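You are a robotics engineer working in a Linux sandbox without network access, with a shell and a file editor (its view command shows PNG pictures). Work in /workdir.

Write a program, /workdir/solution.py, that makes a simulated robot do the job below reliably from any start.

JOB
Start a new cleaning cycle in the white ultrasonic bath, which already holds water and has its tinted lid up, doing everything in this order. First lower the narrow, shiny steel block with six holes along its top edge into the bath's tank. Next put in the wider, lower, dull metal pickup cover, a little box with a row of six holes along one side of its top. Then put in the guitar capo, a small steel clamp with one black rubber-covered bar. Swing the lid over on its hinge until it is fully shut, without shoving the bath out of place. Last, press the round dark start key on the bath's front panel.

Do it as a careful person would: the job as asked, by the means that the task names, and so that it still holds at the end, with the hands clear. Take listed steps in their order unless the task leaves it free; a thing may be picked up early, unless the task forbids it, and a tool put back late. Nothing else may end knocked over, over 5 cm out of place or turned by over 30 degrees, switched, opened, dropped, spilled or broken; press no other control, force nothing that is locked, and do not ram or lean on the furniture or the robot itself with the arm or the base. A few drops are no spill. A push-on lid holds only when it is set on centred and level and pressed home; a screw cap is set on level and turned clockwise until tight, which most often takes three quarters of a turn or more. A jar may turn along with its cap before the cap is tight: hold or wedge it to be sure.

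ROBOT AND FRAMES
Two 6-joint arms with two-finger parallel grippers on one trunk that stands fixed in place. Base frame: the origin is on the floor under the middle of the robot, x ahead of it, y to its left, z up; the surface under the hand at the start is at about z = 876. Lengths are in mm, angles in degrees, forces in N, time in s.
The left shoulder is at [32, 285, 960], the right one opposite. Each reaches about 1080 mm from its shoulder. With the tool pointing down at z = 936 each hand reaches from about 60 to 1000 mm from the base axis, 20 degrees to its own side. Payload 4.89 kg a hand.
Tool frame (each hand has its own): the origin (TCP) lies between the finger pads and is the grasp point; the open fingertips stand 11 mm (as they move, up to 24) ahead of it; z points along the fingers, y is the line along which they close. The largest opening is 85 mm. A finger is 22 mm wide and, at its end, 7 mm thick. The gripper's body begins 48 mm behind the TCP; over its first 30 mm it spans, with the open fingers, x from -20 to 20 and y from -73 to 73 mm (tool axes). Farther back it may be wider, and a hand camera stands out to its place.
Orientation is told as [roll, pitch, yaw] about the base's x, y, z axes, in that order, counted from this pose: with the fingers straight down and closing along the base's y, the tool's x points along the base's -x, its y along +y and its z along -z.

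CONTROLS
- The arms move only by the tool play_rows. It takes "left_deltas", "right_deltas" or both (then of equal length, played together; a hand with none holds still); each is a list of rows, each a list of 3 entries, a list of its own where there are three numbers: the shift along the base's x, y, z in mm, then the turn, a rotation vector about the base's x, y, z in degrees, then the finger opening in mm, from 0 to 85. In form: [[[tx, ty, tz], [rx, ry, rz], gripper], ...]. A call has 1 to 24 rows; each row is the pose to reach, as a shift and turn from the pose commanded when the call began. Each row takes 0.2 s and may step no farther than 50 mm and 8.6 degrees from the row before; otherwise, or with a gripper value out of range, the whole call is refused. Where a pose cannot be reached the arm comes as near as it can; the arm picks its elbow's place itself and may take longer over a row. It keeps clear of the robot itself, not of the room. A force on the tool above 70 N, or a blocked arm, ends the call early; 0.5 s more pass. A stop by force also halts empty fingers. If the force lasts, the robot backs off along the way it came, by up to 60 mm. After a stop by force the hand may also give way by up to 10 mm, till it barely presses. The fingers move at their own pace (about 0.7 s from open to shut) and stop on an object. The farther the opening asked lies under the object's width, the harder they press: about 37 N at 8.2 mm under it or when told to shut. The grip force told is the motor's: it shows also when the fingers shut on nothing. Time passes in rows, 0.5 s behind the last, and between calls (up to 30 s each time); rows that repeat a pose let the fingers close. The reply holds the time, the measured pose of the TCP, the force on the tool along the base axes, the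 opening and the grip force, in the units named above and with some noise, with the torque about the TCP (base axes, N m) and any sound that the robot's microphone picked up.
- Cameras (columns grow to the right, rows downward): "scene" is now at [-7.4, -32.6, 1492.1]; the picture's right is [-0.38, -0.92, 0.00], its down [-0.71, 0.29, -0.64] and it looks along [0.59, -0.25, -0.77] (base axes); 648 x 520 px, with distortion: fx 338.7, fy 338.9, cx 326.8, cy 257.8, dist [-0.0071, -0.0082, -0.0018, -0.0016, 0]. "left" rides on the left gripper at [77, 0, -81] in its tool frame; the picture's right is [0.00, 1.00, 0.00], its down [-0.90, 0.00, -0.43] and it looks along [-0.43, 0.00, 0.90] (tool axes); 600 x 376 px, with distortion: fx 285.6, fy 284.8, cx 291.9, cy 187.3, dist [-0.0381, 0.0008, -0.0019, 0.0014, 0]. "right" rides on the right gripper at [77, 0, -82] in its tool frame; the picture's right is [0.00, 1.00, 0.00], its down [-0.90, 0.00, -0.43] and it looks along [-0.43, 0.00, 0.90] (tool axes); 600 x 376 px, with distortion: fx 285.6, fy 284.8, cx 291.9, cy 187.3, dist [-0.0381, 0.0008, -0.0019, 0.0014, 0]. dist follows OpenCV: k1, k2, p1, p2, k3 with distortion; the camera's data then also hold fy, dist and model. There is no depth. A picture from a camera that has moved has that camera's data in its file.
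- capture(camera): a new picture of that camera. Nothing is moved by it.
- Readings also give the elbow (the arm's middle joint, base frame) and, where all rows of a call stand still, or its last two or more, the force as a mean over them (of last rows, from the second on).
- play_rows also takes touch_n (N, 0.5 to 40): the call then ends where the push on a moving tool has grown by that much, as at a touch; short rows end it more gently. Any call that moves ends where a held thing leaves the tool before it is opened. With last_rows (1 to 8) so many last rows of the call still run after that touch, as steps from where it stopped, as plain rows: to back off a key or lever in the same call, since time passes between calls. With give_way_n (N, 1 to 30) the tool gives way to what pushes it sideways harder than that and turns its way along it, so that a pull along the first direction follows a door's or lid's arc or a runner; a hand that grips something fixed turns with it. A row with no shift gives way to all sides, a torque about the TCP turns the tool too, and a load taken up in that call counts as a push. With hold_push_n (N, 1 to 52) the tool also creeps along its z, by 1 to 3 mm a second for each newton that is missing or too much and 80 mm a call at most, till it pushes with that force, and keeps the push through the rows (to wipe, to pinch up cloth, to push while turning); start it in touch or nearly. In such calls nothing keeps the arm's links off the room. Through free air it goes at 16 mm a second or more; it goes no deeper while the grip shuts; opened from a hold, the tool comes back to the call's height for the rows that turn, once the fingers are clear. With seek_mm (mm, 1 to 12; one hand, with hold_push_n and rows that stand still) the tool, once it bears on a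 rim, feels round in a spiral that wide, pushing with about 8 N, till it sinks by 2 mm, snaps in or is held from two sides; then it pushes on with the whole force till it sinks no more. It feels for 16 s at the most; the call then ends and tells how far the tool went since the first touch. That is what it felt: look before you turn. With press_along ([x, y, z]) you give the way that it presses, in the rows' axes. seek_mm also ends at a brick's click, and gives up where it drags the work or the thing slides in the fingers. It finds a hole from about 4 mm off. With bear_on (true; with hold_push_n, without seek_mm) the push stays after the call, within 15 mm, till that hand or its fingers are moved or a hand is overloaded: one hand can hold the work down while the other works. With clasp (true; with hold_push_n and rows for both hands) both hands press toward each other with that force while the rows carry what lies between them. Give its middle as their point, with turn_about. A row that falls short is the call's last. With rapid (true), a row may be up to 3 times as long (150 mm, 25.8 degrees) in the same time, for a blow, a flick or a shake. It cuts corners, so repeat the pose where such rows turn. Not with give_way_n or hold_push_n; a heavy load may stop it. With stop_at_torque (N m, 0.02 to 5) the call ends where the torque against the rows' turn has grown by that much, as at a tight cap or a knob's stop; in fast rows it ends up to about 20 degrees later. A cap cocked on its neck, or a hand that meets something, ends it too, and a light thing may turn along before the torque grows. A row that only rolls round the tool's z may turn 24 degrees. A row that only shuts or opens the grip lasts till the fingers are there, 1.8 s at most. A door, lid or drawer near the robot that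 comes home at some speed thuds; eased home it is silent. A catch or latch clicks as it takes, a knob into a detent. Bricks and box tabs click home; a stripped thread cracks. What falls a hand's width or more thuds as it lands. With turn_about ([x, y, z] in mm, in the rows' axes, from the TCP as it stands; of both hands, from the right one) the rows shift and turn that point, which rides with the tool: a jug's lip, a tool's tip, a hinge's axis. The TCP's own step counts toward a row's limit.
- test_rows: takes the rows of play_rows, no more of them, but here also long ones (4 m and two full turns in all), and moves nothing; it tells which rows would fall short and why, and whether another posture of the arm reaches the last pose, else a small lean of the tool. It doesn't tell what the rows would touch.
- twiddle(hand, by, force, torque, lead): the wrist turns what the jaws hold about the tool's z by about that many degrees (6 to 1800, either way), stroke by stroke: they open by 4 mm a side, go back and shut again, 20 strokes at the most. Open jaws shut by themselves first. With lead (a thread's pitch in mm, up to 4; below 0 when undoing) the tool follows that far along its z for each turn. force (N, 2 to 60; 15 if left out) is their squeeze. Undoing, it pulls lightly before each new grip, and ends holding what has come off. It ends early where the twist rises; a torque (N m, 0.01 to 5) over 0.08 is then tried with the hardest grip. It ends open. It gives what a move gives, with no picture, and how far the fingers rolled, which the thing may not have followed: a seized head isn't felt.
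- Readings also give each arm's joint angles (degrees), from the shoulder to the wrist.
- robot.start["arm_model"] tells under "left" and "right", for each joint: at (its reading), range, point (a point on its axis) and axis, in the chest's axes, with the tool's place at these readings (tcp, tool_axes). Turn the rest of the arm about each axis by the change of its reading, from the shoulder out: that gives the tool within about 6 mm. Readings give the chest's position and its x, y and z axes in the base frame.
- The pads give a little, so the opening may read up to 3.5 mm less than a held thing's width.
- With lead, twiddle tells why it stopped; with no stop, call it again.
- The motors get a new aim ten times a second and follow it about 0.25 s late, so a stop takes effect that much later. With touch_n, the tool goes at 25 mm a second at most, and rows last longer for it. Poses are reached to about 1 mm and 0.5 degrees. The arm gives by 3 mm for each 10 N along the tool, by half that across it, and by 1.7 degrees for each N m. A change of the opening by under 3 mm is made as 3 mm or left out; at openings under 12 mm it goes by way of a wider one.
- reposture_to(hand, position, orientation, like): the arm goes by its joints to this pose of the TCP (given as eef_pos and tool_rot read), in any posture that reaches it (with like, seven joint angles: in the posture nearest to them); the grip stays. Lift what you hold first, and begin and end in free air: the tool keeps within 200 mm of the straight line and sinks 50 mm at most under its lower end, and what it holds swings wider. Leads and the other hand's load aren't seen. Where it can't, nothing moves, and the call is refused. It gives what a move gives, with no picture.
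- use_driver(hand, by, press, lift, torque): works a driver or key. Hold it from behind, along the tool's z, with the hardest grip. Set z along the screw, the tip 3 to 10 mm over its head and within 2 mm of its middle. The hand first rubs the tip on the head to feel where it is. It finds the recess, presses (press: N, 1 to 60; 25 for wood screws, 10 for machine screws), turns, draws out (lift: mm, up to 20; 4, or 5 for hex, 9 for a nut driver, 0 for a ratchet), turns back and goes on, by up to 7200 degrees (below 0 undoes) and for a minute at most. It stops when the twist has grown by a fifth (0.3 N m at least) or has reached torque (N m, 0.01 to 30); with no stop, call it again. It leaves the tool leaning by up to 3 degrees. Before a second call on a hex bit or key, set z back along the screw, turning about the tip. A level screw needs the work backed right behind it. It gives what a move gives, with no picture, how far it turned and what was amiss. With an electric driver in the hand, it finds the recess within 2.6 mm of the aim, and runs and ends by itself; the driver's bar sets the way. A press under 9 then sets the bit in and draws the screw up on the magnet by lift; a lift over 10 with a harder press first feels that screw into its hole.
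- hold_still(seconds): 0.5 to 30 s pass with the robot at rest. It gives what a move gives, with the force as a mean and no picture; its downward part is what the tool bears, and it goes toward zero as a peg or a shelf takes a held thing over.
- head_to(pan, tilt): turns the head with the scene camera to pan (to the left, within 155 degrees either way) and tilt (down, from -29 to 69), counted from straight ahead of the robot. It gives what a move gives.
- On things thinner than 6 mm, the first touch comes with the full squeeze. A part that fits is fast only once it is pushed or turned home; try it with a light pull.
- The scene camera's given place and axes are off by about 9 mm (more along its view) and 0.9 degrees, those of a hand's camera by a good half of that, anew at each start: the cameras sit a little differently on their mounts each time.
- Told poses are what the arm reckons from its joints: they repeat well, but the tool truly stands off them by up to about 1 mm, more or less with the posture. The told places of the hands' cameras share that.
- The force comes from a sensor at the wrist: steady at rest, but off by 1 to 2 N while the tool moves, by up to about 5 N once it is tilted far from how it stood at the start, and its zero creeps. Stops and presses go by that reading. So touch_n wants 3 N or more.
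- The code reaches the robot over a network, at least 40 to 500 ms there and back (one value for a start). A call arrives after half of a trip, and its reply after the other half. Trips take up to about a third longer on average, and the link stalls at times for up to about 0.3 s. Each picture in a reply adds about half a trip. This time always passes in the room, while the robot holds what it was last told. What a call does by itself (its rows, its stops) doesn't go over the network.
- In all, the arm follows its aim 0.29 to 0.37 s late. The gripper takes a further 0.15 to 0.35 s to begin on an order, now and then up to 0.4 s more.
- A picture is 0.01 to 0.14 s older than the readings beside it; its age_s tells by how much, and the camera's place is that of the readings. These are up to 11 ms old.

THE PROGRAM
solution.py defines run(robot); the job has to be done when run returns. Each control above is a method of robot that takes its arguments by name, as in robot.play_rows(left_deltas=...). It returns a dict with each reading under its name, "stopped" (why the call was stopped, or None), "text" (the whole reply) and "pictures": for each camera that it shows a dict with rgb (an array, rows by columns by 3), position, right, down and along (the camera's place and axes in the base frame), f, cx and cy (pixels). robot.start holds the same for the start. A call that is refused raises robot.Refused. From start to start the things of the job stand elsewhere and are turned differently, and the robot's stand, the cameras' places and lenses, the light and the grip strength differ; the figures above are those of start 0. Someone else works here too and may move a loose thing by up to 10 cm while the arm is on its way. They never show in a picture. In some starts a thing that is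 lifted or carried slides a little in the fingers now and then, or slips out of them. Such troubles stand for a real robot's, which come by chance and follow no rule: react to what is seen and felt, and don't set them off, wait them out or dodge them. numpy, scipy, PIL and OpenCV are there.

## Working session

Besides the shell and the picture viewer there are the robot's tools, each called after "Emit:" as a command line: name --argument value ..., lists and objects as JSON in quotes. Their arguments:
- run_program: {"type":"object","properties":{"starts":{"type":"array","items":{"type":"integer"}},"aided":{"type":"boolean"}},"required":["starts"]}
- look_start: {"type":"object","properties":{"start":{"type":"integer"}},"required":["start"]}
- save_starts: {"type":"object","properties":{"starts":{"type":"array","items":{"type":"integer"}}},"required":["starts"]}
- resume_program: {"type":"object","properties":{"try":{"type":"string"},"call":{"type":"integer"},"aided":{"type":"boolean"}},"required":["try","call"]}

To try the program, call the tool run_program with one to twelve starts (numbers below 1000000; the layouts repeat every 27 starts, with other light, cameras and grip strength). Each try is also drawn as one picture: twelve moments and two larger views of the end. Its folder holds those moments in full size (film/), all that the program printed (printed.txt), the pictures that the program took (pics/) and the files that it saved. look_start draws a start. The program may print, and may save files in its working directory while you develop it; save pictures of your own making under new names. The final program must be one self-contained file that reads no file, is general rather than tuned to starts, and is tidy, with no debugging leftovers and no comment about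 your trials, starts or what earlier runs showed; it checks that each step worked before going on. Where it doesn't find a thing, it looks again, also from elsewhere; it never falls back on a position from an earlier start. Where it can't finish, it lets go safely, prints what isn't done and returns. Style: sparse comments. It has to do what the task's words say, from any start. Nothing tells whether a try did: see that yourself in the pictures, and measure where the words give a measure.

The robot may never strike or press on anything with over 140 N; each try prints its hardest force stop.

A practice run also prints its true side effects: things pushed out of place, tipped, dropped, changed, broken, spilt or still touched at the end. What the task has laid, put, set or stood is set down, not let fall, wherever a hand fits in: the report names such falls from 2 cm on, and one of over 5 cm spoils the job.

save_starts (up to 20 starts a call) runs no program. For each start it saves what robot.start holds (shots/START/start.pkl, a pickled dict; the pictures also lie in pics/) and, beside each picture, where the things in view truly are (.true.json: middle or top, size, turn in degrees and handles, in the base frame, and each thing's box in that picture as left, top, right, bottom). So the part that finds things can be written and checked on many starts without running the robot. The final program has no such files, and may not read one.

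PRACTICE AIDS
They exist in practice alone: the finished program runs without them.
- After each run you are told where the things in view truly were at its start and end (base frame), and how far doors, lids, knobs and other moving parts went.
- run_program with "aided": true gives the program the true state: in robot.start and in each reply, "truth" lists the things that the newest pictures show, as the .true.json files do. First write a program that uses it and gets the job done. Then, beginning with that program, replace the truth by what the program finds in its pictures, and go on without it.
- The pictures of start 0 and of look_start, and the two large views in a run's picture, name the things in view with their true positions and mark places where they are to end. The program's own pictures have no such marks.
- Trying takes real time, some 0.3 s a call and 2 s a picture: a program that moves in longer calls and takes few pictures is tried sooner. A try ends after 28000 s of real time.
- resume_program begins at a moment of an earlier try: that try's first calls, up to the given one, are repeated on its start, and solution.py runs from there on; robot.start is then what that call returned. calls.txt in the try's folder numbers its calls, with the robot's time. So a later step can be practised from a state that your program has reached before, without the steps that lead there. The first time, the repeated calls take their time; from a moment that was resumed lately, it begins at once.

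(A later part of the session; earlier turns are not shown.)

Emit:
run_program --starts '[400,401,402,403,404,405,406,407,408,409,410,411]'

```text
start 400: the program ran to its end; ended at 465 s after 272 calls; force stops 0; side effects: none; picture: runs/027_start400/film.png
truly, at the start (base frame, mm): tremolo block middle [235.0, 366.0, 894.0], turned 111.0 degrees; ultrasonic bath middle [910.0, 390.0, 929.0], turned -90.0 degrees; pickup cover middle [293.0, 178.0, 885.0], turned -179.0 degrees; capo middle [401.0, -499.0, 885.0], turned -34.0 degrees; bath lid middle [962.0, 390.0, 1052.0], turned to 75.0 degrees (shut 0.0, open 100.0); start key middle [842.0, 340.0, 902.0], slid to -0.0 (shut 0.0, open 2.0); guitar neck middle [580.0, 93.0, 891.0], turned 90.0 degrees; fourth tuning key middle [527.0, 370.0, 886.0], turned to -0.0 degrees (shut 0.0, open 360.0); fifth tuning key middle [527.0, 334.0, 886.0], turned to -0.0 degrees (shut 0.0, open 360.0); sixth tuning key middle [527.0, 298.0, 886.0], turned to -0.0 degrees (shut 0.0, open 360.0); oiling tin middle [540.0, 500.0, 882.0], turned -90.0 degrees
truly, at the end (base frame, mm): tremolo block middle [917.0, 438.0, 943.0], turned -1.0 degrees; ultrasonic bath middle [910.0, 390.0, 929.0], turned -90.0 degrees; bath lid middle [908.0, 390.0, 986.0], turned to -0.0 degrees (shut 0.0, open 100.0); start key middle [842.0, 340.0, 902.0], slid to -0.0 (shut 0.0, open 2.0); press lever middle [734.0, 668.0, 1142.0], turned to -0.0 degrees (shut 0.0, open 110.0); oiling tin middle [540.0, 500.0, 882.0], turned -90.0 degrees; guitar body middle [373.0, -764.0, 907.0], turned -90.0 degrees; press ram middle [670.0, 700.0, 1012.0], slid to 0.0 (shut 0.0, open 24.0); black wire middle [457.0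, -817.0, 929.0]; brown wire middle [452.0, -835.0, 933.0]; earbud middle [600.0, -605.0, 886.0], turned -90.0 degrees; truss rod wrench middle [613.0, -496.0, 885.0], turned 177.0 degrees; vape pen middle [661.0, -520.0, 931.0], turned -85.0 degrees; fourth tuning key middle [527.0, 370.0, 886.0], turned to -0.0 degrees (shut 0.0, open 360.0); guitar pick middle [604.0, -627.0, 880.0], turned -90.0 degrees
truly, parts that move: bath lid turns from 0 (shut) to 100 (open) degrees: 75 at the start, -0 to 75 on the way, -0 at the end; start key slides from 0 (shut) to 2 (open) mm: -0 at the start, -0 to 1.5 on the way, -0 at the end; fourth tuning key turns from 0 (shut) to 360 (open) degrees: -0 at the start, -0 to -0 on the way, -0 at the end; fifth tuning key turns from 0 (shut) to 360 (open) degrees: -0 at the start, -0 to -0 on the way, -0 at the end; sixth tuning key turns from 0 (shut) to 360 (open) degrees: -0 at the start, -0 to -0 on the way, -0 at the end; capo jaw turns from 10 (shut) to -8 (open) degrees: -0 at the start, -0.1 to -0 on the way, -0.1 at the end; first tuning key turns from 0 (shut) to 360 (open) degrees: 0 at the start, 0 to 0 on the way, 0 at the end; second tuning key turns from 0 (shut) to 360 (open) degrees: 0 at the start, 0 to 0 on the way, 0 at the end
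Trouble: the pickup cover slipped out of the fingers.
Done.

start 401: the program ran to its end; ended at 314 s after 199 calls; force stops 0; side effects: none; picture: runs/027_start401/film.png
truly, at the start (base frame, mm): tremolo block middle [262.0, 12.0, 894.0], turned 110.0 degrees; ultrasonic bath middle [910.0, 40.0, 929.0], turned -90.0 degrees; pickup cover middle [469.0, 11.0, 885.0], turned 46.0 degrees; capo middle [624.0, -780.0, 885.0], turned 98.0 degrees; bath lid middle [962.0, 40.0, 1052.0], turned to 75.0 degrees (shut 0.0, open 100.0); start key middle [842.0, -10.0, 902.0], slid to -0.0 (shut 0.0, open 2.0); fourth tuning key middle [527.0, 20.0, 886.0], turned to -0.0 degrees (shut 0.0, open 360.0); oiling tin middle [540.0, 150.0, 882.0], turned -90.0 degrees; fifth tuning key middle [527.0, -16.0, 886.0], turned to -0.0 degrees (shut 0.0, open 360.0); sixth tuning key middle [527.0, -52.0, 886.0], turned to -0.0 degrees (shut 0.0, open 360.0); press lever middle [734.0, 318.0, 1142.0], turned to -0.0 degrees (shut 0.0, open 110.0)
truly, at the end (base frame, mm): tremolo block middle [917.0, 92.0, 943.0], turned -180.0 degrees; ultrasonic bath middle [910.0, 40.0, 929.0], turned -90.0 degrees; bath lid middle [908.0, 40.0, 986.0], turned to -0.0 degrees (shut 0.0, open 100.0); start key middle [842.0, -10.0, 902.0], slid to -0.0 (shut 0.0, open 2.0); felt rubbing block middle [520.0, -660.0, 891.0], turned -10.0 degrees; press ram middle [670.0, 350.0, 1012.0], slid to 0.0 (shut 0.0, open 24.0)
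truly, parts that move: bath lid turns from 0 (shut) to 100 (open) degrees: 75 at the start, -0 to 75 on the way, -0 at the end; start key slides from 0 (shut) to 2 (open) mm: -0 at the start, -0 to 1.5 on the way, -0 at the end; fourth tuning key turns from 0 (shut) to 360 (open) degrees: -0 at the start, -0 to -0 on the way, -0 at the end; fifth tuning key turns from 0 (shut) to 360 (open) degrees: -0 at the start, -0 to -0 on the way, -0 at the end; sixth tuning key turns from 0 (shut) to 360 (open) degrees: -0 at the start, -0 to -0 on the way, -0 at the end; press lever turns from 0 (shut) to 110 (open) degrees: -0 at the start, -0 to -0 on the way, -0 at the end; third tuning key turns from 0 (shut) to 360 (open) degrees: 0 at the start, 0 to 0 on the way, 0 at the end; second tuning key turns from 0 (shut) to 360 (open) degrees: 0 at the start, 0 to 0 on the way, 0 at the end
Done.

start 402: the program ran to its end; ended at 381 s after 237 calls; force stops 0; side effects: none; picture: runs/027_start402/film.png
truly, at the start (base frame, mm): tremolo block middle [359.0, -204.0, 894.0], turned -85.0 degrees; ultrasonic bath middle [910.0, 40.0, 929.0], turned -90.0 degrees; pickup cover middle [262.0, 16.0, 885.0], turned 156.0 degrees; capo middle [624.0, -893.0, 885.0], turned -90.0 degrees; bath lid middle [962.0, 40.0, 1052.0], turned to 75.0 degrees (shut 0.0, open 100.0); start key middle [842.0, -10.0, 902.0], slid to -0.0 (shut 0.0, open 2.0); fourth tuning key middle [527.0, 20.0, 886.0], turned to -0.0 degrees (shut 0.0, open 360.0); fifth tuning key middle [527.0, -16.0, 886.0], turned to -0.0 degrees (shut 0.0, open 360.0); sixth tuning key middle [527.0, -52.0, 886.0], turned to -0.0 degrees (shut 0.0, open 360.0); oiling tin middle [540.0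, 150.0, 882.0], turned -90.0 degrees; guitar neck middle [580.0, -257.0, 891.0], turned 90.0 degrees; third tuning key middle [633.0, 20.0, 886.0], turned to 0.0 degrees (shut 0.0, open 360.0); second tuning key middle [633.0, -16.0, 886.0], turned to 0.0 degrees (shut 0.0, open 360.0); press lever middle [734.0, 318.0, 1142.0], turned to -0.0 degrees (shut 0.0, open 110.0); first tuning key middle [633.0, -52.0, 886.0], turned to 0.0 degrees (shut 0.0, open 360.0)
truly, at the end (base frame, mm): tremolo block middle [914.0, 89.0, 943.0], turned 0.0 degrees; ultrasonic bath middle [911.0, 40.0, 929.0], turned -90.0 degrees; bath lid middle [909.0, 40.0, 986.0], turned to -0.0 degrees (shut 0.0, open 100.0); start key middle [843.0, -10.0, 902.0], slid to -0.0 (shut 0.0, open 2.0); felt rubbing block middle [520.0, -660.0, 891.0], turned -10.0 degrees; press ram middle [670.0, 350.0, 1012.0], slid to 0.0 (shut 0.0, open 24.0)
truly, parts that move: bath lid turns from 0 (shut) to 100 (open) degrees: 75 at the start, -0 to 75 on the way, -0 at the end; start key slides from 0 (shut) to 2 (open) mm: -0 at the start, -0 to 1.5 on the way, -0 at the end; fourth tuning key turns from 0 (shut) to 360 (open) degrees: -0 at the start, -0 to -0 on the way, -0 at the end; fifth tuning key turns from 0 (shut) to 360 (open) degrees: -0 at the start, -0 to -0 on the way, -0 at the end; sixth tuning key turns from 0 (shut) to 360 (open) degrees: -0 at the start, -0 to -0 on the way, -0 at the end; third tuning key turns from 0 (shut) to 360 (open) degrees: 0 at the start, 0 to 0 on the way, 0 at the end; second tuning key turns from 0 (shut) to 360 (open) degrees: 0 at the start, 0 to 0 on the way, 0 at the end; press lever turns from 0 (shut) to 110 (open) degrees: -0 at the start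, -0 to -0 on the way, -0 at the end
Trouble: the pickup cover is not where it was.
Done.

start 403: the program ran to its end; ended at 316 s after 196 calls; force stops 0; side effects: none; picture: runs/027_start403/film.png
truly, at the start (base frame, mm): tremolo block middle [275.0, 15.0, 894.0], turned -25.0 degrees; ultrasonic bath middle [910.0, 90.0, 929.0], turned -90.0 degrees; pickup cover middle [467.0, -30.0, 885.0], turned -103.0 degrees; capo middle [671.0, -695.0, 885.0], turned 173.0 degrees; bath lid middle [962.0, 90.0, 1052.0], turned to 75.0 degrees (shut 0.0, open 100.0); start key middle [842.0, 40.0, 902.0], slid to -0.0 (shut 0.0, open 2.0); fourth tuning key middle [527.0, 70.0, 886.0], turned to -0.0 degrees (shut 0.0, open 360.0); oiling tin middle [540.0, 200.0, 882.0], turned -90.0 degrees
truly, at the end (base frame, mm): tremolo block middle [915.0, 140.0, 943.0], turned 0.0 degrees; ultrasonic bath middle [910.0, 90.0, 929.0], turned -90.0 degrees; bath lid middle [908.0, 90.0, 986.0], turned to -0.0 degrees (shut 0.0, open 100.0); start key middle [842.0, 40.0, 902.0], slid to -0.0 (shut 0.0, open 2.0); felt rubbing block middle [520.0, -610.0, 891.0], turned -10.0 degrees; press ram middle [670.0, 400.0, 1012.0], slid to 0.0 (shut 0.0, open 24.0); press lever middle [734.0, 368.0, 1142.0], turned to -0.0 degrees (shut 0.0, open 110.0)
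truly, parts that move: bath lid turns from 0 (shut) to 100 (open) degrees: 75 at the start, -0 to 75 on the way, -0 at the end; start key slides from 0 (shut) to 2 (open) mm: -0 at the start, -0 to 1.5 on the way, -0 at the end; fourth tuning key turns from 0 (shut) to 360 (open) degrees: -0 at the start, -0 to -0 on the way, -0 at the end; fifth tuning key turns from 0 (shut) to 360 (open) degrees: -0 at the start, -0 to -0 on the way, -0 at the end; sixth tuning key turns from 0 (shut) to 360 (open) degrees: -0 at the start, -0 to -0 on the way, -0 at the end; third tuning key turns from 0 (shut) to 360 (open) degrees: 0 at the start, 0 to 0 on the way, 0 at the end; second tuning key turns from 0 (shut) to 360 (open) degrees: 0 at the start, 0 to 0 on the way, 0 at the end; first tuning key turns from 0 (shut) to 360 (open) degrees: 0 at the start, 0 to 0 on the way, 0 at the end
Done.

start 404: the program ran to its end; ended at 344 s after 196 calls; force stops 0; side effects: none; picture: runs/027_start404/film.png
truly, at the start (base frame, mm): tremolo block middle [314.0, -103.0, 894.0], turned 103.0 degrees; ultrasonic bath middle [910.0, 140.0, 929.0], turned -90.0 degrees; pickup cover middle [446.0, 243.0, 885.0], turned 135.0 degrees; capo middle [517.0, -684.0, 885.0], turned 4.0 degrees; bath lid middle [962.0, 140.0, 1052.0], turned to 75.0 degrees (shut 0.0, open 100.0); start key middle [842.0, 90.0, 902.0], slid to -0.0 (shut 0.0, open 2.0); guitar neck middle [580.0, -157.0, 891.0], turned 90.0 degrees; sixth tuning key middle [527.0, 48.0, 886.0], turned to -0.0 degrees (shut 0.0, open 360.0)
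truly, at the end (base frame, mm): ultrasonic bath middle [910.0, 140.0, 929.0], turned -90.0 degrees; bath lid middle [908.0, 140.0, 986.0], turned to -0.0 degrees (shut 0.0, open 100.0); start key middle [842.0, 90.0, 902.0], slid to -0.0 (shut 0.0, open 2.0); felt rubbing block middle [520.0, -560.0, 891.0], turned -10.0 degrees; press ram middle [670.0, 450.0, 1012.0], slid to 0.0 (shut 0.0, open 24.0); press lever middle [734.0, 418.0, 1142.0], turned to -0.0 degrees (shut 0.0, open 110.0)
truly, parts that move: bath lid turns from 0 (shut) to 100 (open) degrees: 75 at the start, -0 to 75 on the way, -0 at the end; start key slides from 0 (shut) to 2 (open) mm: -0 at the start, -0 to 1.5 on the way, -0 at the end; sixth tuning key turns from 0 (shut) to 360 (open) degrees: -0 at the start, -0 to -0 on the way, -0 at the end; capo jaw turns from 10 (shut) to -8 (open) degrees: -0 at the start, -0 to -0 on the way, 0 at the end; fifth tuning key turns from 0 (shut) to 360 (open) degrees: -0 at the start, -0 to -0 on the way, -0 at the end; fourth tuning key turns from 0 (shut) to 360 (open) degrees: -0 at the start, -0 to -0 on the way, -0 at the end; second tuning key turns from 0 (shut) to 360 (open) degrees: 0 at the start, 0 to 0 on the way, 0 at the end; third tuning key turns from 0 (shut) to 360 (open) degrees: 0 at the start, 0 to 0 on the way, 0 at the end
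Done.

start 405: the program ran to its end; ended at 343 s after 202 calls; force stops 0; side effects: none; picture: runs/027_start405/film.png
truly, at the start (base frame, mm): tremolo block middle [361.0, 127.0, 894.0], turned -58.0 degrees; ultrasonic bath middle [960.0, 90.0, 929.0], turned -90.0 degrees; pickup cover middle [513.0, -59.0, 885.0], turned -120.0 degrees; capo middle [472.0, -778.0, 885.0], turned 54.0 degrees; bath lid middle [1012.0, 90.0, 1052.0], turned to 75.0 degrees (shut 0.0, open 100.0); start key middle [892.0, 40.0, 902.0], slid to -0.0 (shut 0.0, open 2.0); guitar neck middle [630.0, -207.0, 891.0], turned 90.0 degrees; fourth tuning key middle [577.0, 70.0, 886.0], turned to -0.0 degrees (shut 0.0, open 360.0)
truly, at the end (base frame, mm): tremolo block middle [964.0, 140.0, 943.0], turned 0.0 degrees; ultrasonic bath middle [960.0, 90.0, 929.0], turned -90.0 degrees; bath lid middle [958.0, 90.0, 986.0], turned to -0.0 degrees (shut 0.0, open 100.0); start key middle [892.0, 40.0, 902.0], slid to -0.0 (shut 0.0, open 2.0); felt rubbing block middle [570.0, -610.0, 891.0], turned -10.0 degrees
truly, parts that move: bath lid turns from 0 (shut) to 100 (open) degrees: 75 at the start, -0 to 75 on the way, -0 at the end; start key slides from 0 (shut) to 2 (open) mm: -0 at the start, -0 to 1.5 on the way, -0 at the end; fourth tuning key turns from 0 (shut) to 360 (open) degrees: -0 at the start, -0 to -0 on the way, -0 at the end; capo jaw turns from 10 (shut) to -8 (open) degrees: -0 at the start, -0 to -0 on the way, -0 at the end; fifth tuning key turns from 0 (shut) to 360 (open) degrees: -0 at the start, -0 to -0 on the way, -0 at the end; sixth tuning key turns from 0 (shut) to 360 (open) degrees: -0 at the start, -0 to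 -0 on the way, -0 at the end; third tuning key turns from 0 (shut) to 360 (open) degrees: 0 at the start, 0 to 0 on the way, 0 at the end; second tuning key turns from 0 (shut) to 360 (open) degrees: 0 at the start, 0 to 0 on the way, 0 at the end
Done.

start 406: the program ran to its end; ended at 344 s after 199 calls; force stops 0; side effects: none; picture: runs/027_start406/film.png
truly, at the start (base frame, mm): tremolo block middle [451.0, 295.0, 894.0], turned 23.0 degrees; ultrasonic bath middle [910.0, 190.0, 929.0], turned -90.0 degrees; pickup cover middle [417.0, 80.0, 885.0], turned 39.0 degrees; capo middle [596.0, -909.0, 885.0], turned -77.0 degrees; bath lid middle [962.0, 190.0, 1052.0], turned to 75.0 degrees (shut 0.0, open 100.0); start key middle [842.0, 140.0, 902.0], slid to -0.0 (shut 0.0, open 2.0); fourth tuning key middle [527.0, 170.0, 886.0], turned to -0.0 degrees (shut 0.0, open 360.0); fifth tuning key middle [527.0, 134.0, 886.0], turned to -0.0 degrees (shut 0.0, open 360.0); sixth tuning key middle [527.0, 98.0, 886.0], turned to -0.0 degrees (shut 0.0, open 360.0); oiling tin middle [540.0, 300.0, 882.0], turned -90.0 degrees; press lever middle [734.0, 468.0, 1142.0], turned to -0.0 degrees (shut 0.0, open 110.0); third tuning key middle [633.0, 170.0, 886.0], turned to 0.0 degrees (shut 0.0, open 360.0); second tuning key middle [633.0, 134.0, 886.0], turned to 0.0 degrees (shut 0.0, open 360.0)
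truly, at the end (base frame, mm): tremolo block middle [916.0, 239.0, 943.0], turned 0.0 degrees; ultrasonic bath middle [911.0, 190.0, 929.0], turned -90.0 degrees; bath lid middle [909.0, 190.0, 986.0], turned to -0.0 degrees (shut 0.0, open 100.0); start key middle [843.0, 140.0, 902.0], slid to -0.0 (shut 0.0, open 2.0); press ram middle [670.0, 500.0, 1012.0], slid to 0.0 (shut 0.0, open 24.0); felt rubbing block middle [520.0, -510.0, 891.0], turned -10.0 degrees; press lever middle [734.0, 468.0, 1142.0], turned to -0.0 degrees (shut 0.0, open 110.0)
truly, parts that move: bath lid turns from 0 (shut) to 100 (open) degrees: 75 at the start, -0 to 75 on the way, -0 at the end; start key slides from 0 (shut) to 2 (open) mm: -0 at the start, -0 to 1.5 on the way, -0 at the end; fourth tuning key turns from 0 (shut) to 360 (open) degrees: -0 at the start, -0 to -0 on the way, -0 at the end; fifth tuning key turns from 0 (shut) to 360 (open) degrees: -0 at the start, -0 to -0 on the way, -0 at the end; sixth tuning key turns from 0 (shut) to 360 (open) degrees: -0 at the start, -0 to -0 on the way, -0 at the end; press lever turns from 0 (shut) to 110 (open) degrees: -0 at the start, -0 to -0 on the way, -0 at the end; third tuning key turns from 0 (shut) to 360 (open) degrees: 0 at the start, 0 to 0 on the way, 0 at the end; second tuning key turns from 0 (shut) to 360 (open) degrees: 0 at the start, 0 to 0 on the way, 0 at the end
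Done.

start 407: the program ran to its end; ended at 379 s after 213 calls; force stops 0; side effects: none; picture: runs/027_start407/film.png
truly, at the start (base frame, mm): tremolo block middle [361.0, -90.0, 894.0], turned -90.0 degrees; ultrasonic bath middle [966.0, 65.0, 929.0], turned -102.0 degrees; pickup cover middle [373.0, 253.0, 885.0], turned 94.0 degrees; capo middle [567.0, -721.0, 885.0], turned 173.0 degrees; bath lid middle [1016.0, 54.0, 1052.0], turned to 74.0 degrees (shut 0.0, open 100.0); start key middle [889.0, 31.0, 902.0], slid to -0.0 (shut 0.0, open 2.0); fourth tuning key middle [527.0, 70.0, 886.0], turned to -0.0 degrees (shut 0.0, open 360.0); fifth tuning key middle [527.0, 34.0, 886.0], turned to -0.0 degrees (shut 0.0, open 360.0); sixth tuning key middle [527.0, -2.0, 886.0], turned to -0.0 degrees (shut 0.0, open 360.0)
truly, at the end (base frame, mm): tremolo block middle [984.0, 113.0, 943.0], turned 168.0 degrees; ultrasonic bath middle [966.0, 65.0, 929.0], turned -102.0 degrees; bath lid middle [964.0, 65.0, 986.0], turned to -0.0 degrees (shut 0.0, open 100.0); start key middle [889.0, 31.0, 902.0], slid to -0.0 (shut 0.0, open 2.0); felt rubbing block middle [520.0, -610.0, 891.0], turned -10.0 degrees; press ram middle [670.0, 400.0, 1012.0], slid to 0.0 (shut 0.0, open 24.0); press lever middle [734.0, 368.0, 1142.0], turned to -0.0 degrees (shut 0.0, open 110.0)
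truly, parts that move: bath lid turns from 0 (shut) to 100 (open) degrees: 74 at the start, -0 to 74 on the way, -0 at the end; start key slides from 0 (shut) to 2 (open) mm: -0 at the start, -0 to 1.5 on the way, -0 at the end; fourth tuning key turns from 0 (shut) to 360 (open) degrees: -0 at the start, -0 to -0 on the way, -0 at the end; fifth tuning key turns from 0 (shut) to 360 (open) degrees: -0 at the start, -0 to -0 on the way, -0 at the end; sixth tuning key turns from 0 (shut) to 360 (open) degrees: -0 at the start, -0 to -0 on the way, -0 at the end; capo jaw turns from 10 (shut) to -8 (open) degrees: -0 at the start, -0 to -0 on the way, 0 at the end; third tuning key turns from 0 (shut) to 360 (open) degrees: 0 at the start, 0 to 0 on the way, 0 at the end; second tuning key turns from 0 (shut) to 360 (open) degrees: 0 at the start, 0 to 0 on the way, 0 at the end
Trouble: the left hand was held up: it fell short.
Trouble: the left hand was held up: it fell short.
Done.

start 408: the program ran to its end; ended at 339 s after 202 calls; force stops 0; side effects: none; picture: runs/027_start408/film.png
truly, at the start (base frame, mm): tremolo block middle [331.0, -140.0, 894.0], turned 40.0 degrees; ultrasonic bath middle [910.0, 90.0, 929.0], turned -90.0 degrees; pickup cover middle [308.0, -28.0, 885.0], turned 48.0 degrees; capo middle [624.0, -843.0, 885.0], turned -90.0 degrees; bath lid middle [962.0, 90.0, 1052.0], turned to 75.0 degrees (shut 0.0, open 100.0); start key middle [842.0, 40.0, 902.0], slid to -0.0 (shut 0.0, open 2.0); fourth tuning key middle [527.0, 70.0, 886.0], turned to -0.0 degrees (shut 0.0, open 360.0); fifth tuning key middle [527.0, 34.0, 886.0], turned to -0.0 degrees (shut 0.0, open 360.0); oiling tin middle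 [540.0, 200.0, 882.0], turned -90.0 degrees; sixth tuning key middle [527.0, -2.0, 886.0], turned to -0.0 degrees (shut 0.0, open 360.0)
truly, at the end (base frame, mm): tremolo block middle [915.0, 139.0, 943.0], turned 0.0 degrees; ultrasonic bath middle [910.0, 90.0, 929.0], turned -90.0 degrees; bath lid middle [908.0, 90.0, 986.0], turned to -0.0 degrees (shut 0.0, open 100.0); start key middle [842.0, 40.0, 902.0], slid to -0.0 (shut 0.0, open 2.0); felt rubbing block middle [520.0, -610.0, 891.0], turned -10.0 degrees; press ram middle [670.0, 400.0, 1012.0], slid to 0.0 (shut 0.0, open 24.0); press lever middle [734.0, 368.0, 1142.0], turned to -0.0 degrees (shut 0.0, open 110.0)
truly, parts that move: bath lid turns from 0 (shut) to 100 (open) degrees: 75 at the start, -0 to 75 on the way, -0 at the end; start key slides from 0 (shut) to 2 (open) mm: -0 at the start, -0 to 1.5 on the way, -0 at the end; fourth tuning key turns from 0 (shut) to 360 (open) degrees: -0 at the start, -0 to -0 on the way, -0 at the end; fifth tuning key turns from 0 (shut) to 360 (open) degrees: -0 at the start, -0 to -0 on the way, -0 at the end; sixth tuning key turns from 0 (shut) to 360 (open) degrees: -0 at the start, -0 to -0 on the way, -0 at the end; third tuning key turns from 0 (shut) to 360 (open) degrees: 0 at the start, 0 to 0 on the way, 0 at the end; second tuning key turns from 0 (shut) to 360 (open) degrees: 0 at the start, 0 to 0 on the way, 0 at the end; first tuning key turns from 0 (shut) to 360 (open) degrees: 0 at the start, 0 to 0 on the way, 0 at the end
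Done.

start 409: the program ran to its end; ended at 361 s after 200 calls; force stops 0; side effects: none; picture: runs/027_start409/film.png
truly, at the start (base frame, mm): tremolo block middle [361.0, -147.0, 894.0], turned 11.0 degrees; ultrasonic bath middle [910.0, 140.0, 929.0], turned -90.0 degrees; pickup cover middle [449.0, 237.0, 885.0], turned 58.0 degrees; capo middle [617.0, -660.0, 885.0], turned 91.0 degrees; bath lid middle [962.0, 140.0, 1052.0], turned to 75.0 degrees (shut 0.0, open 100.0); start key middle [842.0, 90.0, 902.0], slid to -0.0 (shut 0.0, open 2.0); guitar neck middle [580.0, -157.0, 891.0], turned 90.0 degrees; sixth tuning key middle [527.0, 48.0, 886.0], turned to -0.0 degrees (shut 0.0, open 360.0); fifth tuning key middle [527.0, 84.0, 886.0], turned to -0.0 degrees (shut 0.0, open 360.0); jack soldering jig middle [700.0, -120.0, 891.0], turned -80.0 degrees; solder spool middle [703.0, -228.0, 890.0], turned -130.0 degrees; control plate middle [660.0, 0.0, 877.0], turned -86.0 degrees; first tuning key middle [633.0, 48.0, 886.0], turned to 0.0 degrees (shut 0.0, open 360.0); fourth tuning key middle [527.0, 120.0, 886.0], turned to -0.0 degrees (shut 0.0, open 360.0); second tuning key middle [633.0, 84.0, 886.0], turned to 0.0 degrees (shut 0.0, open 360.0)
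truly, at the end (base frame, mm): tremolo block middle [914.0, 190.0, 943.0], turned 0.0 degrees; ultrasonic bath middle [911.0, 140.0, 929.0], turned -90.0 degrees; bath lid middle [909.0, 140.0, 986.0], turned to -0.0 degrees (shut 0.0, open 100.0); start key middle [843.0, 89.0, 902.0], slid to -0.0 (shut 0.0, open 2.0); felt rubbing block middle [520.0, -560.0, 891.0], turned -10.0 degrees; press ram middle [670.0, 450.0, 1012.0], slid to 0.0 (shut 0.0, open 24.0); press lever middle [734.0, 418.0, 1142.0], turned to -0.0 degrees (shut 0.0, open 110.0)
truly, parts that move: bath lid turns from 0 (shut) to 100 (open) degrees: 75 at the start, -0 to 75 on the way, -0 at the end; start key slides from 0 (shut) to 2 (open) mm: -0 at the start, -0 to 1.5 on the way, -0 at the end; sixth tuning key turns from 0 (shut) to 360 (open) degrees: -0 at the start, -0 to -0 on the way, -0 at the end; fifth tuning key turns from 0 (shut) to 360 (open) degrees: -0 at the start, -0 to -0 on the way, -0 at the end; first tuning key turns from 0 (shut) to 360 (open) degrees: 0 at the start, 0 to 0 on the way, 0 at the end; fourth tuning key turns from 0 (shut) to 360 (open) degrees: -0 at the start, -0 to -0 on the way, -0 at the end; second tuning key turns from 0 (shut) to 360 (open) degrees: 0 at the start, 0 to 0 on the way, 0 at the end; third tuning key turns from 0 (shut) to 360 (open) degrees: 0 at the start, 0 to 0 on the way, 0 at the end
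Done.

start 410: the program ran to its end; ended at 399 s after 202 calls; force stops 0; side effects: none; picture: runs/027_start410/film.png
truly, at the start (base frame, mm): tremolo block middle [359.0, 9.0, 894.0], turned -122.0 degrees; ultrasonic bath middle [910.0, 90.0, 929.0], turned -90.0 degrees; pickup cover middle [263.0, -49.0, 885.0], turned -108.0 degrees; capo middle [480.0, -726.0, 885.0], turned -120.0 degrees; bath lid middle [962.0, 90.0, 1052.0], turned to 75.0 degrees (shut 0.0, open 100.0); start key middle [842.0, 40.0, 902.0], slid to -0.0 (shut 0.0, open 2.0); fourth tuning key middle [527.0, 70.0, 886.0], turned to -0.0 degrees (shut 0.0, open 360.0); oiling tin middle [540.0, 200.0, 882.0], turned -90.0 degrees; press lever middle [734.0, 368.0, 1142.0], turned to -0.0 degrees (shut 0.0, open 110.0); fifth tuning key middle [527.0, 34.0, 886.0], turned to -0.0 degrees (shut 0.0, open 360.0); sixth tuning key middle [527.0, -2.0, 886.0], turned to -0.0 degrees (shut 0.0, open 360.0); press ram middle [670.0, 400.0, 1012.0], slid to 0.0 (shut 0.0, open 24.0); third tuning key middle [633.0, 70.0, 886.0], turned to 0.0 degrees (shut 0.0, open 360.0); guitar neck middle [580.0, -207.0, 891.0], turned 90.0 degrees; second tuning key middle [633.0, 34.0, 886.0], turned to 0.0 degrees (shut 0.0, open 360.0); fret middle [680.0, 250.0, 900.0], slid to 0.0 (shut 0.0, open 2.0)
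truly, at the end (base frame, mm): tremolo block middle [915.0, 139.0, 943.0], turned -180.0 degrees; ultrasonic bath middle [910.0, 90.0, 929.0], turned -90.0 degrees; bath lid middle [908.0, 90.0, 986.0], turned to -0.0 degrees (shut 0.0, open 100.0); start key middle [842.0, 40.0, 902.0], slid to -0.0 (shut 0.0, open 2.0); felt rubbing block middle [520.0, -610.0, 891.0], turned -10.0 degrees; press ram middle [670.0, 400.0, 1012.0], slid to 0.0 (shut 0.0, open 24.0); press lever middle [734.0, 368.0, 1142.0], turned to -0.0 degrees (shut 0.0, open 110.0)
truly, parts that move: bath lid turns from 0 (shut) to 100 (open) degrees: 75 at the start, -0 to 75 on the way, -0 at the end; start key slides from 0 (shut) to 2 (open) mm: -0 at the start, -0 to 1.5 on the way, -0 at the end; fourth tuning key turns from 0 (shut) to 360 (open) degrees: -0 at the start, -0 to -0 on the way, -0 at the end; press lever turns from 0 (shut) to 110 (open) degrees: -0 at the start, -0 to -0 on the way, -0 at the end; fifth tuning key turns from 0 (shut) to 360 (open) degrees: -0 at the start, -0 to -0 on the way, -0 at the end; sixth tuning key turns from 0 (shut) to 360 (open) degrees: -0 at the start, -0 to -0 on the way, -0 at the end; press ram slides from 0 (shut) to 24 (open) mm: 0 at the start, 0 to 0 on the way, 0 at the end; third tuning key turns from 0 (shut) to 360 (open) degrees: 0 at the start, 0 to 0 on the way, 0 at the end
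Done.

start 411: the program ran to its end; ended at 358 s after 214 calls; force stops 0; side effects: none; picture: runs/027_start411/film.png
truly, at the start (base frame, mm): tremolo block middle [439.0, -76.0, 894.0], turned -125.0 degrees; ultrasonic bath middle [960.0, 90.0, 929.0], turned -90.0 degrees; pickup cover middle [428.0, 289.0, 885.0], turned 21.0 degrees; capo middle [674.0, -843.0, 885.0], turned -90.0 degrees; bath lid middle [1012.0, 90.0, 1052.0], turned to 75.0 degrees (shut 0.0, open 100.0); start key middle [892.0, 40.0, 902.0], slid to -0.0 (shut 0.0, open 2.0); guitar neck middle [630.0, -207.0, 891.0], turned 90.0 degrees; sixth tuning key middle [577.0, -2.0, 886.0], turned to -0.0 degrees (shut 0.0, open 360.0); fifth tuning key middle [577.0, 34.0, 886.0], turned to -0.0 degrees (shut 0.0, open 360.0); fourth tuning key middle [577.0, 70.0, 886.0], turned to -0.0 degrees (shut 0.0, open 360.0)
truly, at the end (base frame, mm): tremolo block middle [965.0, 141.0, 943.0], turned -180.0 degrees; ultrasonic bath middle [960.0, 90.0, 929.0], turned -90.0 degrees; bath lid middle [958.0, 90.0, 986.0], turned to -0.0 degrees (shut 0.0, open 100.0); start key middle [892.0, 40.0, 902.0], slid to -0.0 (shut 0.0, open 2.0); felt rubbing block middle [570.0, -610.0, 891.0], turned -10.0 degrees
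truly, parts that move: bath lid turns from 0 (shut) to 100 (open) degrees: 75 at the start, -0 to 75 on the way, -0 at the end; start key slides from 0 (shut) to 2 (open) mm: -0 at the start, -0 to 1.5 on the way, -0 at the end; sixth tuning key turns from 0 (shut) to 360 (open) degrees: -0 at the start, -0 to -0 on the way, -0 at the end; fifth tuning key turns from 0 (shut) to 360 (open) degrees: -0 at the start, -0 to -0 on the way, -0 at the end; fourth tuning key turns from 0 (shut) to 360 (open) degrees: -0 at the start, -0 to -0 on the way, -0 at the end; third tuning key turns from 0 (shut) to 360 (open) degrees: 0 at the start, 0 to 0 on the way, 0 at the end; second tuning key turns from 0 (shut) to 360 (open) degrees: 0 at the start, 0 to 0 on the way, 0 at the end; first tuning key turns from 0 (shut) to 360 (open) degrees: 0 at the start, 0 to 0 on the way, 0 at the end
Done.
```

```bash
cd /workdir && cat dev/tanks.py && python dev/tanks.py '027*' && cp /tmp/a.jpg /tmp/tanks027.jpg; cat runs/027_start407/printed.txt; wc -l runs/027_start407/calls.txt; sed -n 150,215p runs/027_start407/calls.txt | cut -c1-220
```

```text
import sys,glob,cv2,numpy as np,os
ims=[]
for run in sorted(sum([glob.glob('/workdir/runs/'+a) for a in sys.argv[1:]],[])):
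    P=sorted(glob.glob(run+'/pics/*left*.png'))
    im=cv2.imread(P[-3])[20:170,170:430][::-1,::-1]; im=cv2.resize(im,None,fx=1.7,fy=1.7,interpolation=cv2.INTER_CUBIC)
    im=np.clip(im*(200/np.percentile(im,97)),0,255).astype(np.uint8)
    cv2.putText(im,os.path.basename(run),(5,15),0,.5,(0,255,255),1); ims.append(im)
while len(ims)%4: ims.append(0*ims[0])
cv2.imwrite('/tmp/a.jpg',np.vstack([np.hstack(ims[i:i+4]) for i in range(0,len(ims),4)]),[1,90])
Trouble: the left hand was held up: it fell short.
Trouble: the left hand was held up: it fell short.
Done.
213 runs/027_start407/calls.txt
150 255.9 s play_rows
151 256.2 s capture
152 257.7 s play_rows
153 258.0 s capture
154 259.6 s play_rows
155 259.8 s capture
156 265.0 s test_rows
157 268.8 s play_rows
158 269.1 s capture
159 270.9 s play_rows
160 273.7 s play_rows
161 276.5 s play_rows
162 277.6 s play_rows
163 280.2 s play_rows
164 281.8 s play_rows
165 285.9 s play_rows
166 286.1 s capture
167 288.9 s play_rows
168 291.6 s play_rows
169 294.1 s play_rows
170 295.9 s play_rows
171 298.0 s play_rows
172 300.2 s play_rows
173 300.4 s capture
174 302.5 s play_rows
175 304.1 s play_rows
176 304.3 s capture
177 304.8 s test_rows
178 305.0 s test_rows
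179 305.3 s test_rows
180 307.7 s play_rows
181 311.0 s play_rows
182 316.2 s play_rows
183 318.7 s play_rows
184 321.3 s play_rows
185 321.6 s capture
186 322.2 s test_rows
187 324.7 s play_rows
188 327.7 s play_rows
189 332.4 s play_rows
190 336.4 s play_rows
191 337.9 s play_rows
192 339.5 s play_rows
193 339.8 s capture
194 342.2 s play_rows
195 343.8 s play_rows
196 344.1 s capture
197 346.8 s play_rows
198 349.6 s play_rows
199 351.1 s play_rows
200 353.7 s play_rows
201 355.2 s play_rows
202 356.6 s play_rows
203 358.1 s play_rows
204 359.5 s play_rows
205 361.0 s play_rows
206 362.4 s play_rows
207 363.9 s play_rows
208 365.4 s play_rows
209 366.8 s play_rows
210 368.2 s play_rows
211 372.1 s play_rows
212 373.1 s play_rows
213 379.0 s play_rows
```

View /tmp/tanks027.jpg

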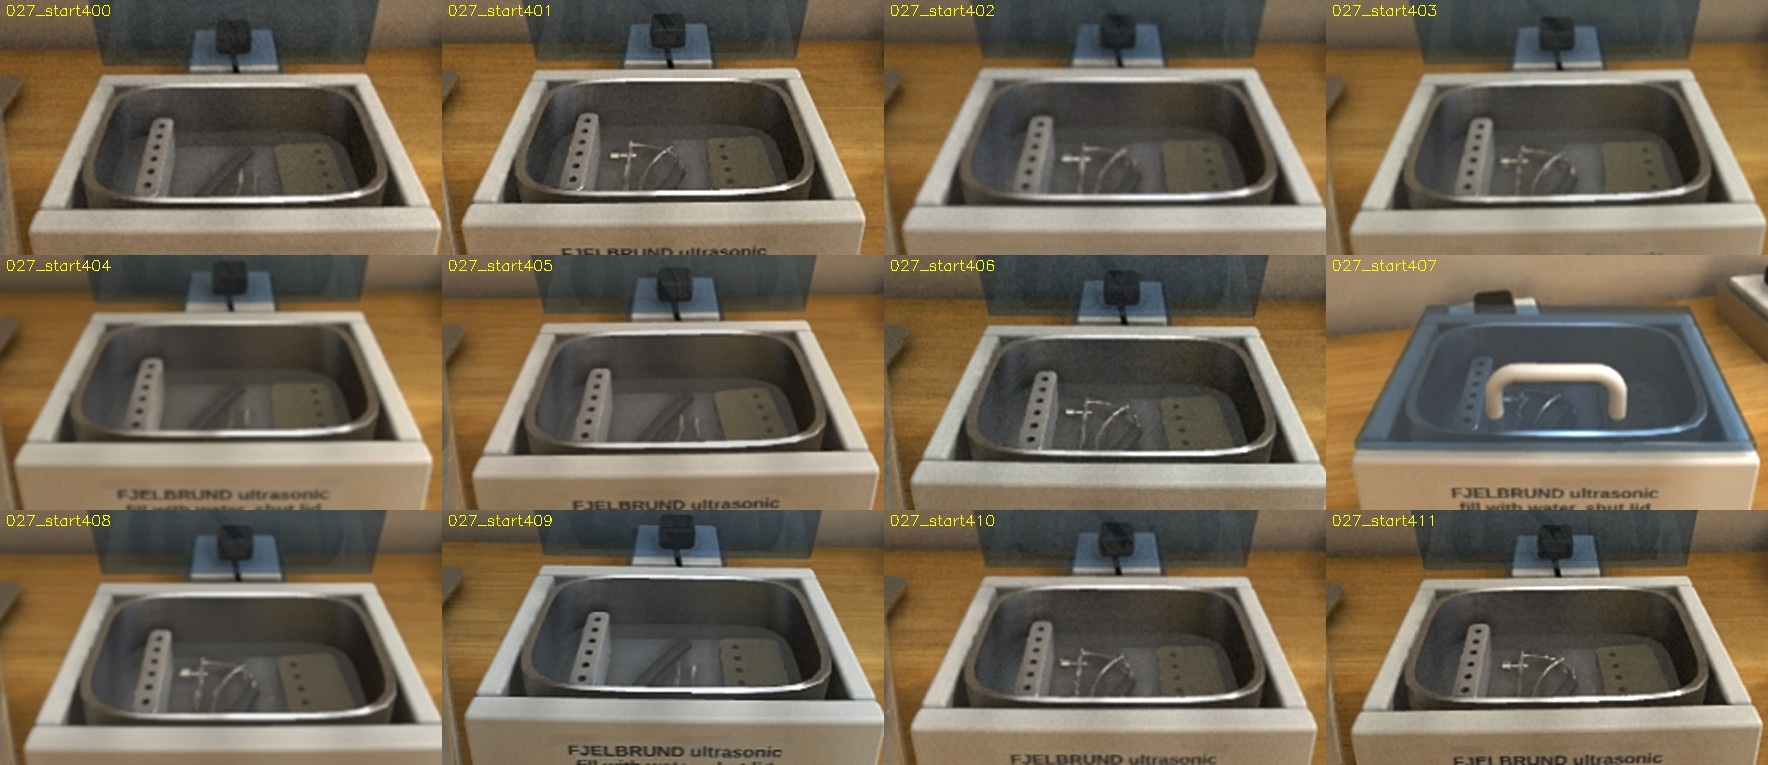

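View /workdir/runs/027_start407/film.png

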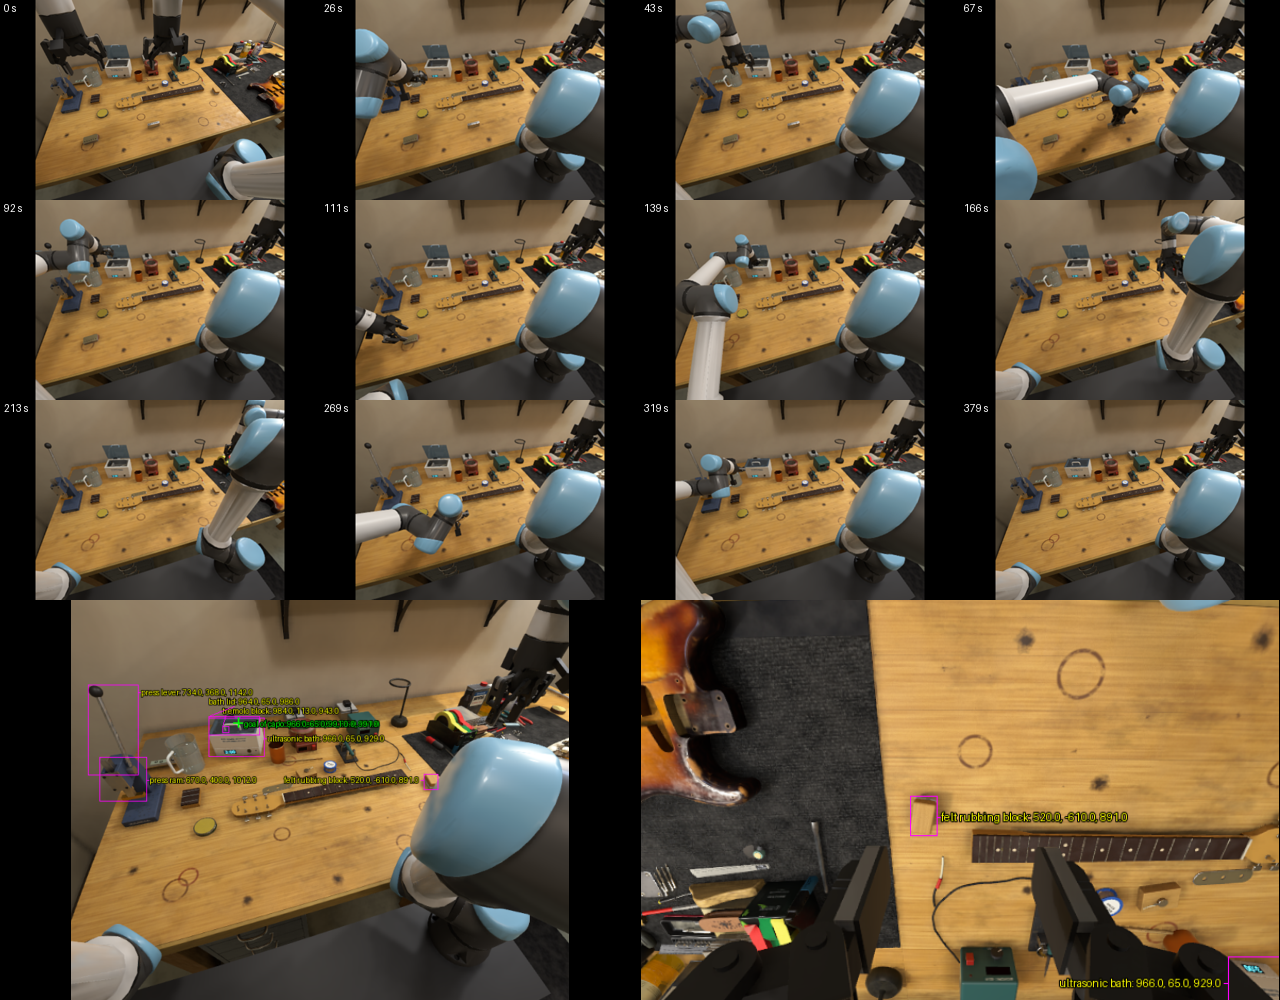

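```bash
cd /workdir && ls runs/027_start407/ runs/027_start407/pics | tail -30; cat dev/lg.py | head -30; cat src/z_dev.py; cat mk.sh; cat dev/sub.py; sed -n 1,40p dev/show.py; sed -n 1,60p dev/st.py
```

```text
147_right.json
147_right.png
153_right.json
153_right.png
155_right.json
155_right.png
157_right.json
157_right.png
161_right.json
161_right.png
183_left.json
183_left.png
185_left.json
185_left.png
187_left.json
187_left.png
191_left.json
191_left.png
200_left.json
200_left.png
207_left.json
207_left.png
211_left.json
211_left.png
221_left.json
221_left.png
230_left.json
230_left.png
233_left.json
233_left.png
import sys,pickle,numpy as np,cv2
sys.path.insert(0,'/workdir/dev')
from core import *
np.set_printoptions(suppress=True,precision=1,linewidth=200)
NM={BLOCK:'tremolo block',COVER:'pickup cover',CAPO:'capo'}
def log(run): return pickle.load(open(f'/workdir/runs/{run}/log.pkl','rb'))['log']
def view(e): return View(e['pic'],np.zeros(6) if e['mount'] is None else e['mount'],e['reading'][e['camera']+'_grip_width'])
def true(e,name): return next((t for t in e['truth'] or [] if t['name']==NM.get(name,name)),None)
def hand_pose(e):
    r=e['reading'];s=e['camera'];ro,p,y=r[s+'_tool_rot'];return np.r_[r[s+'_eef_pos'],y,-p,ro]


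import pickle, sys, time
DROPS = 0
class Spy:
    def __init__(self, robot):
        self.r, self.start, self.Refused, self.log, self.last, self.T = robot, robot.start, robot.Refused, [], {}, {}
        self.drops, self.rng = {}, np.random.default_rng(int(robot.start["pictures"]["scene"]["rgb"].sum()))
        self.f = open("trace.txt", "w"); self.n = 0; self.t = 0
        self.last = {k: v for k, v in robot.start.items() if k not in ("pictures", "truth", "text")}
    def say(self, *a): print(*a, file=self.f, flush=True)
    def tag(self):
        f, names = sys._getframe(2), []
        while f:
            if "self" in f.f_locals and isinstance(f.f_locals["self"], Job) and f.f_code.co_name not in ("attempt", "carry"): names.append(f.f_code.co_name)
            f = f.f_back
        return "<".join(names[:2])
    def note(self, r):
        for t in r.get("truth") or []:
            if t["name"] in ("tremolo block", "pickup cover", "capo", "ultrasonic bath", "bath lid", "start key"):
                s = (t["centre"], t.get("yaw"), t.get("tilt"), t.get("now"))
                if self.T.get(t["name"]) != s: self.say("      TRUE", t["name"], *[x for x in s if x is not None])
                self.T[t["name"]] = s
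    def test_rows(self, **k):
        r = self.r.test_rows(**k); self.n += 1
        if "short" in r["text"]: "least_lean" in self.tag() or self.say("   test", self.tag(), r["text"][:110])
        return r
    def play_rows(self, **k):
        s = "left" if "left_deltas" in k else "right"; hand = JOB.main if s == "left" else JOB.helper; rows = k[s + "_deltas"]
        if DROPS and hand.held and "touch_n" not in k and self.tag() in ("lower<load", "set_down<fetch") and self.drops.get(hand.held.part.name, 0) < DROPS and len(rows) > 3:
            at = int(self.rng.integers(0, 26))
            if at < len(rows) and (JOB.at_tank != hand.held.part.name or len(rows) > 12 or at < 3):
                self.drops[hand.held.part.name] = self.drops.get(hand.held.part.name, 0) + 1
                rows = rows[:at] + [[r[0], r[1], hand.held.width + 25] for r in rows[at:at + 3]]
                r = self.r.play_rows(**{s + "_deltas": rows}); self.n += 2; self.say("FORCED DROP", hand.held.part.name, at, JOB.bath.local(np.array(r[s + "_eef_pos"])).round())
                k = {s + "_deltas": [[[0, 0, 0], [0, 0, 0], 0]] * 4}; self.n -= 1
        r = self.r.play_rows(**k); self.n += 1
        self.last.update({k: v for k, v in r.items() if k not in ("pictures", "truth", "text")})
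        heard = [l for l in r["text"].split("\n") if l.startswith("heard")]
        self.say(f"#{self.n} {r['t']:.1f} {self.tag()} {s[0]}", r[s + "_eef_pos"], r[s + "_tool_rot"], "F", r[s + "_wrist_force"], "w", r[s + "_grip_width"], r[s + "_grasp_force"], (r["stopped"] or "")[:150], *heard)
        self.note(r)
        return r
    def capture(self, camera):
        r = self.r.capture(camera=camera); self.n += 1
        self.say(f"#{self.n} pic {len(self.log)} {self.tag()}"); self.note(r)
        hand = [h for h in (JOB.main, JOB.helper) if h.side == camera][0]
        self.log.append(dict(tag=self.tag(), camera=camera, pic=r["pictures"][camera], truth=r.get("truth"), reading=dict(self.last), mount=hand.mount, z=JOB.bench,
                             held=hand.held and dict(vars(hand.held), part=vars(hand.held.part)), bath=JOB.bath and vars(JOB.bath)))
        return r
    def __getattr__(self, n): return getattr(self.r, n)

def brief(x):
    if isinstance(x, (tuple, list)): return "(" + " ".join(brief(v) for v in x) + ")"
    if hasattr(x, "__dataclass_fields__"): return brief(list(vars(x).values()))
    if isinstance(x, (np.ndarray, float, np.floating)): return str(np.round(x, 2))
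    return str(x)

def spied(f, name):
    def g(*a, **k):
        r = f(*a, **k); SPY.say("   ", name, brief(r)); return r
    return g

real_run, real_init = run, Job.__init__
def init(self, robot):
    global JOB
    JOB = self; real_init(self, robot)
Job.__init__ = init
for n in [n for n in ("calibrate", "find_part", "find_bath", "lid_angle", "panel_match", "changed_share", "find_toppled") if n in globals()]: globals()[n] = spied(globals()[n], n)
for n in ("plan", "free_spot", "least_lean"): setattr(Job, n, spied(getattr(Job, n), n))
Clutter.room = spied(Clutter.room, "room")
real_survey = Job.survey
def survey(self):
    real_survey(self); SPY.say("    lane", brief([self.bath.local(p) for p in self.lane]))
Job.survey = survey
real_search = Job.search
def search(self, name):
    try: return real_search(self, name)
    except Trouble:
        if DROPS: raise SystemExit("lost " + name)
        raise
Job.search = search
real_trouble = Trouble.__init__
Trouble.__init__ = lambda self, m: (SPY.say("!!! TROUBLE", m), real_trouble(self, m))[1]

def run(robot):
    global SPY
    np.set_printoptions(suppress=True, linewidth=200)
    SPY = Spy(robot)
    try: real_run(SPY)
    except SystemExit as e: print(e)
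    finally: pickle.dump(dict(start=robot.start, log=SPY.log), open("log.pkl", "wb"))
#!/bin/bash
cd /workdir
cat src/a_head.py src/b_vision.py src/c_hand.py src/d_job.py > dev/core.py
if [ "$1" = final ]; then cp dev/core.py solution.py; else cat dev/core.py src/z_dev.py > solution.py; fi
python -c "import ast;ast.parse(open('solution.py').read())" && wc -l solution.py
def sub(path, old, new):
    path='/workdir/src/'+{'A':'a_head.py','B':'b_vision.py','C':'c_hand.py','D':'d_job.py','Z':'z_dev.py'}[path]
    s=open(path).read(); assert s.count(old)==1, (path, s.count(old), old); open(path,'w').write(s.replace(old,new))
import sys,pickle,cv2,numpy as np,re
def show(runs,pat,cols=3,sc=1.,out='v/a.jpg',flip=False):
    ims=[]
    for run in runs:
      L=pickle.load(open(f'{run}/log.pkl','rb'))['log']
      for i,e in enumerate(L):
        if re.search(pat,e['tag']):
            im=e['pic']['rgb'][...,::-1].copy(); im=cv2.resize(im,None,fx=sc,fy=sc,interpolation=cv2.INTER_CUBIC if sc>1 else cv2.INTER_AREA)
            cv2.putText(im,f"{run.split('/')[-1]} {i} {e['tag']}",(5,15),0,.5,(0,255,255),1); ims.append(im)
    h=max(i.shape[0] for i in ims);w=max(i.shape[1] for i in ims)
    M=np.zeros((h*((len(ims)+cols-1)//cols),w*cols,3),np.uint8)
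    for k,i in enumerate(ims): M[k//cols*h:k//cols*h+i.shape[0],k%cols*w:k%cols*w+i.shape[1]]=i
    cv2.imwrite(out,M,[1,90])
if __name__=='__main__':
    show(sys.argv[5:],sys.argv[1],int(sys.argv[2]),float(sys.argv[3]),sys.argv[4])
import sys,re,glob,os
for run in sorted(sum([glob.glob('/workdir/runs/'+a) for a in sys.argv[1:]],[])):
    T=open(run+'/trace.txt').read().split('\n'); o=[os.path.basename(run)]
    g=lambda k:[l.split(k)[1].strip() for l in T if l.startswith('    '+k)]
    o+=['lane',*[x.split()[1] for x in g('lane')],'lean',*sorted(set(g('least_lean'))),'panel',*g('panel_match'),'tank',*g('changed_share')]
    for nm in ('tremolo block','pickup cover','capo'):
        t=[l.split(nm)[1] for l in T if l.startswith('      TRUE '+nm)]
        b=[l for l in T if l.startswith('      TRUE ultrasonic')]
        if t and b:
            import numpy as np
            f=lambda s:[float(x) for x in re.findall(r'-?[\d.]+',s)]
            p,q=f(t[-1]),f(b[-1]); a=np.radians(q[3]+90); d=np.subtract(p[:2],q[:2])
            o.append(f"{nm[:4]}({d@[np.cos(a),np.sin(a)]:.0f},{d@[-np.sin(a),np.cos(a)]:.0f},{p[2]-925:.0f} t{p[4]:.0f})")
    o+=['lid',*g('lid_angle')]
    print(' '.join(o))
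    for l in T:
        if 'TROUBLE' in l: print('     ',l[:140])
```

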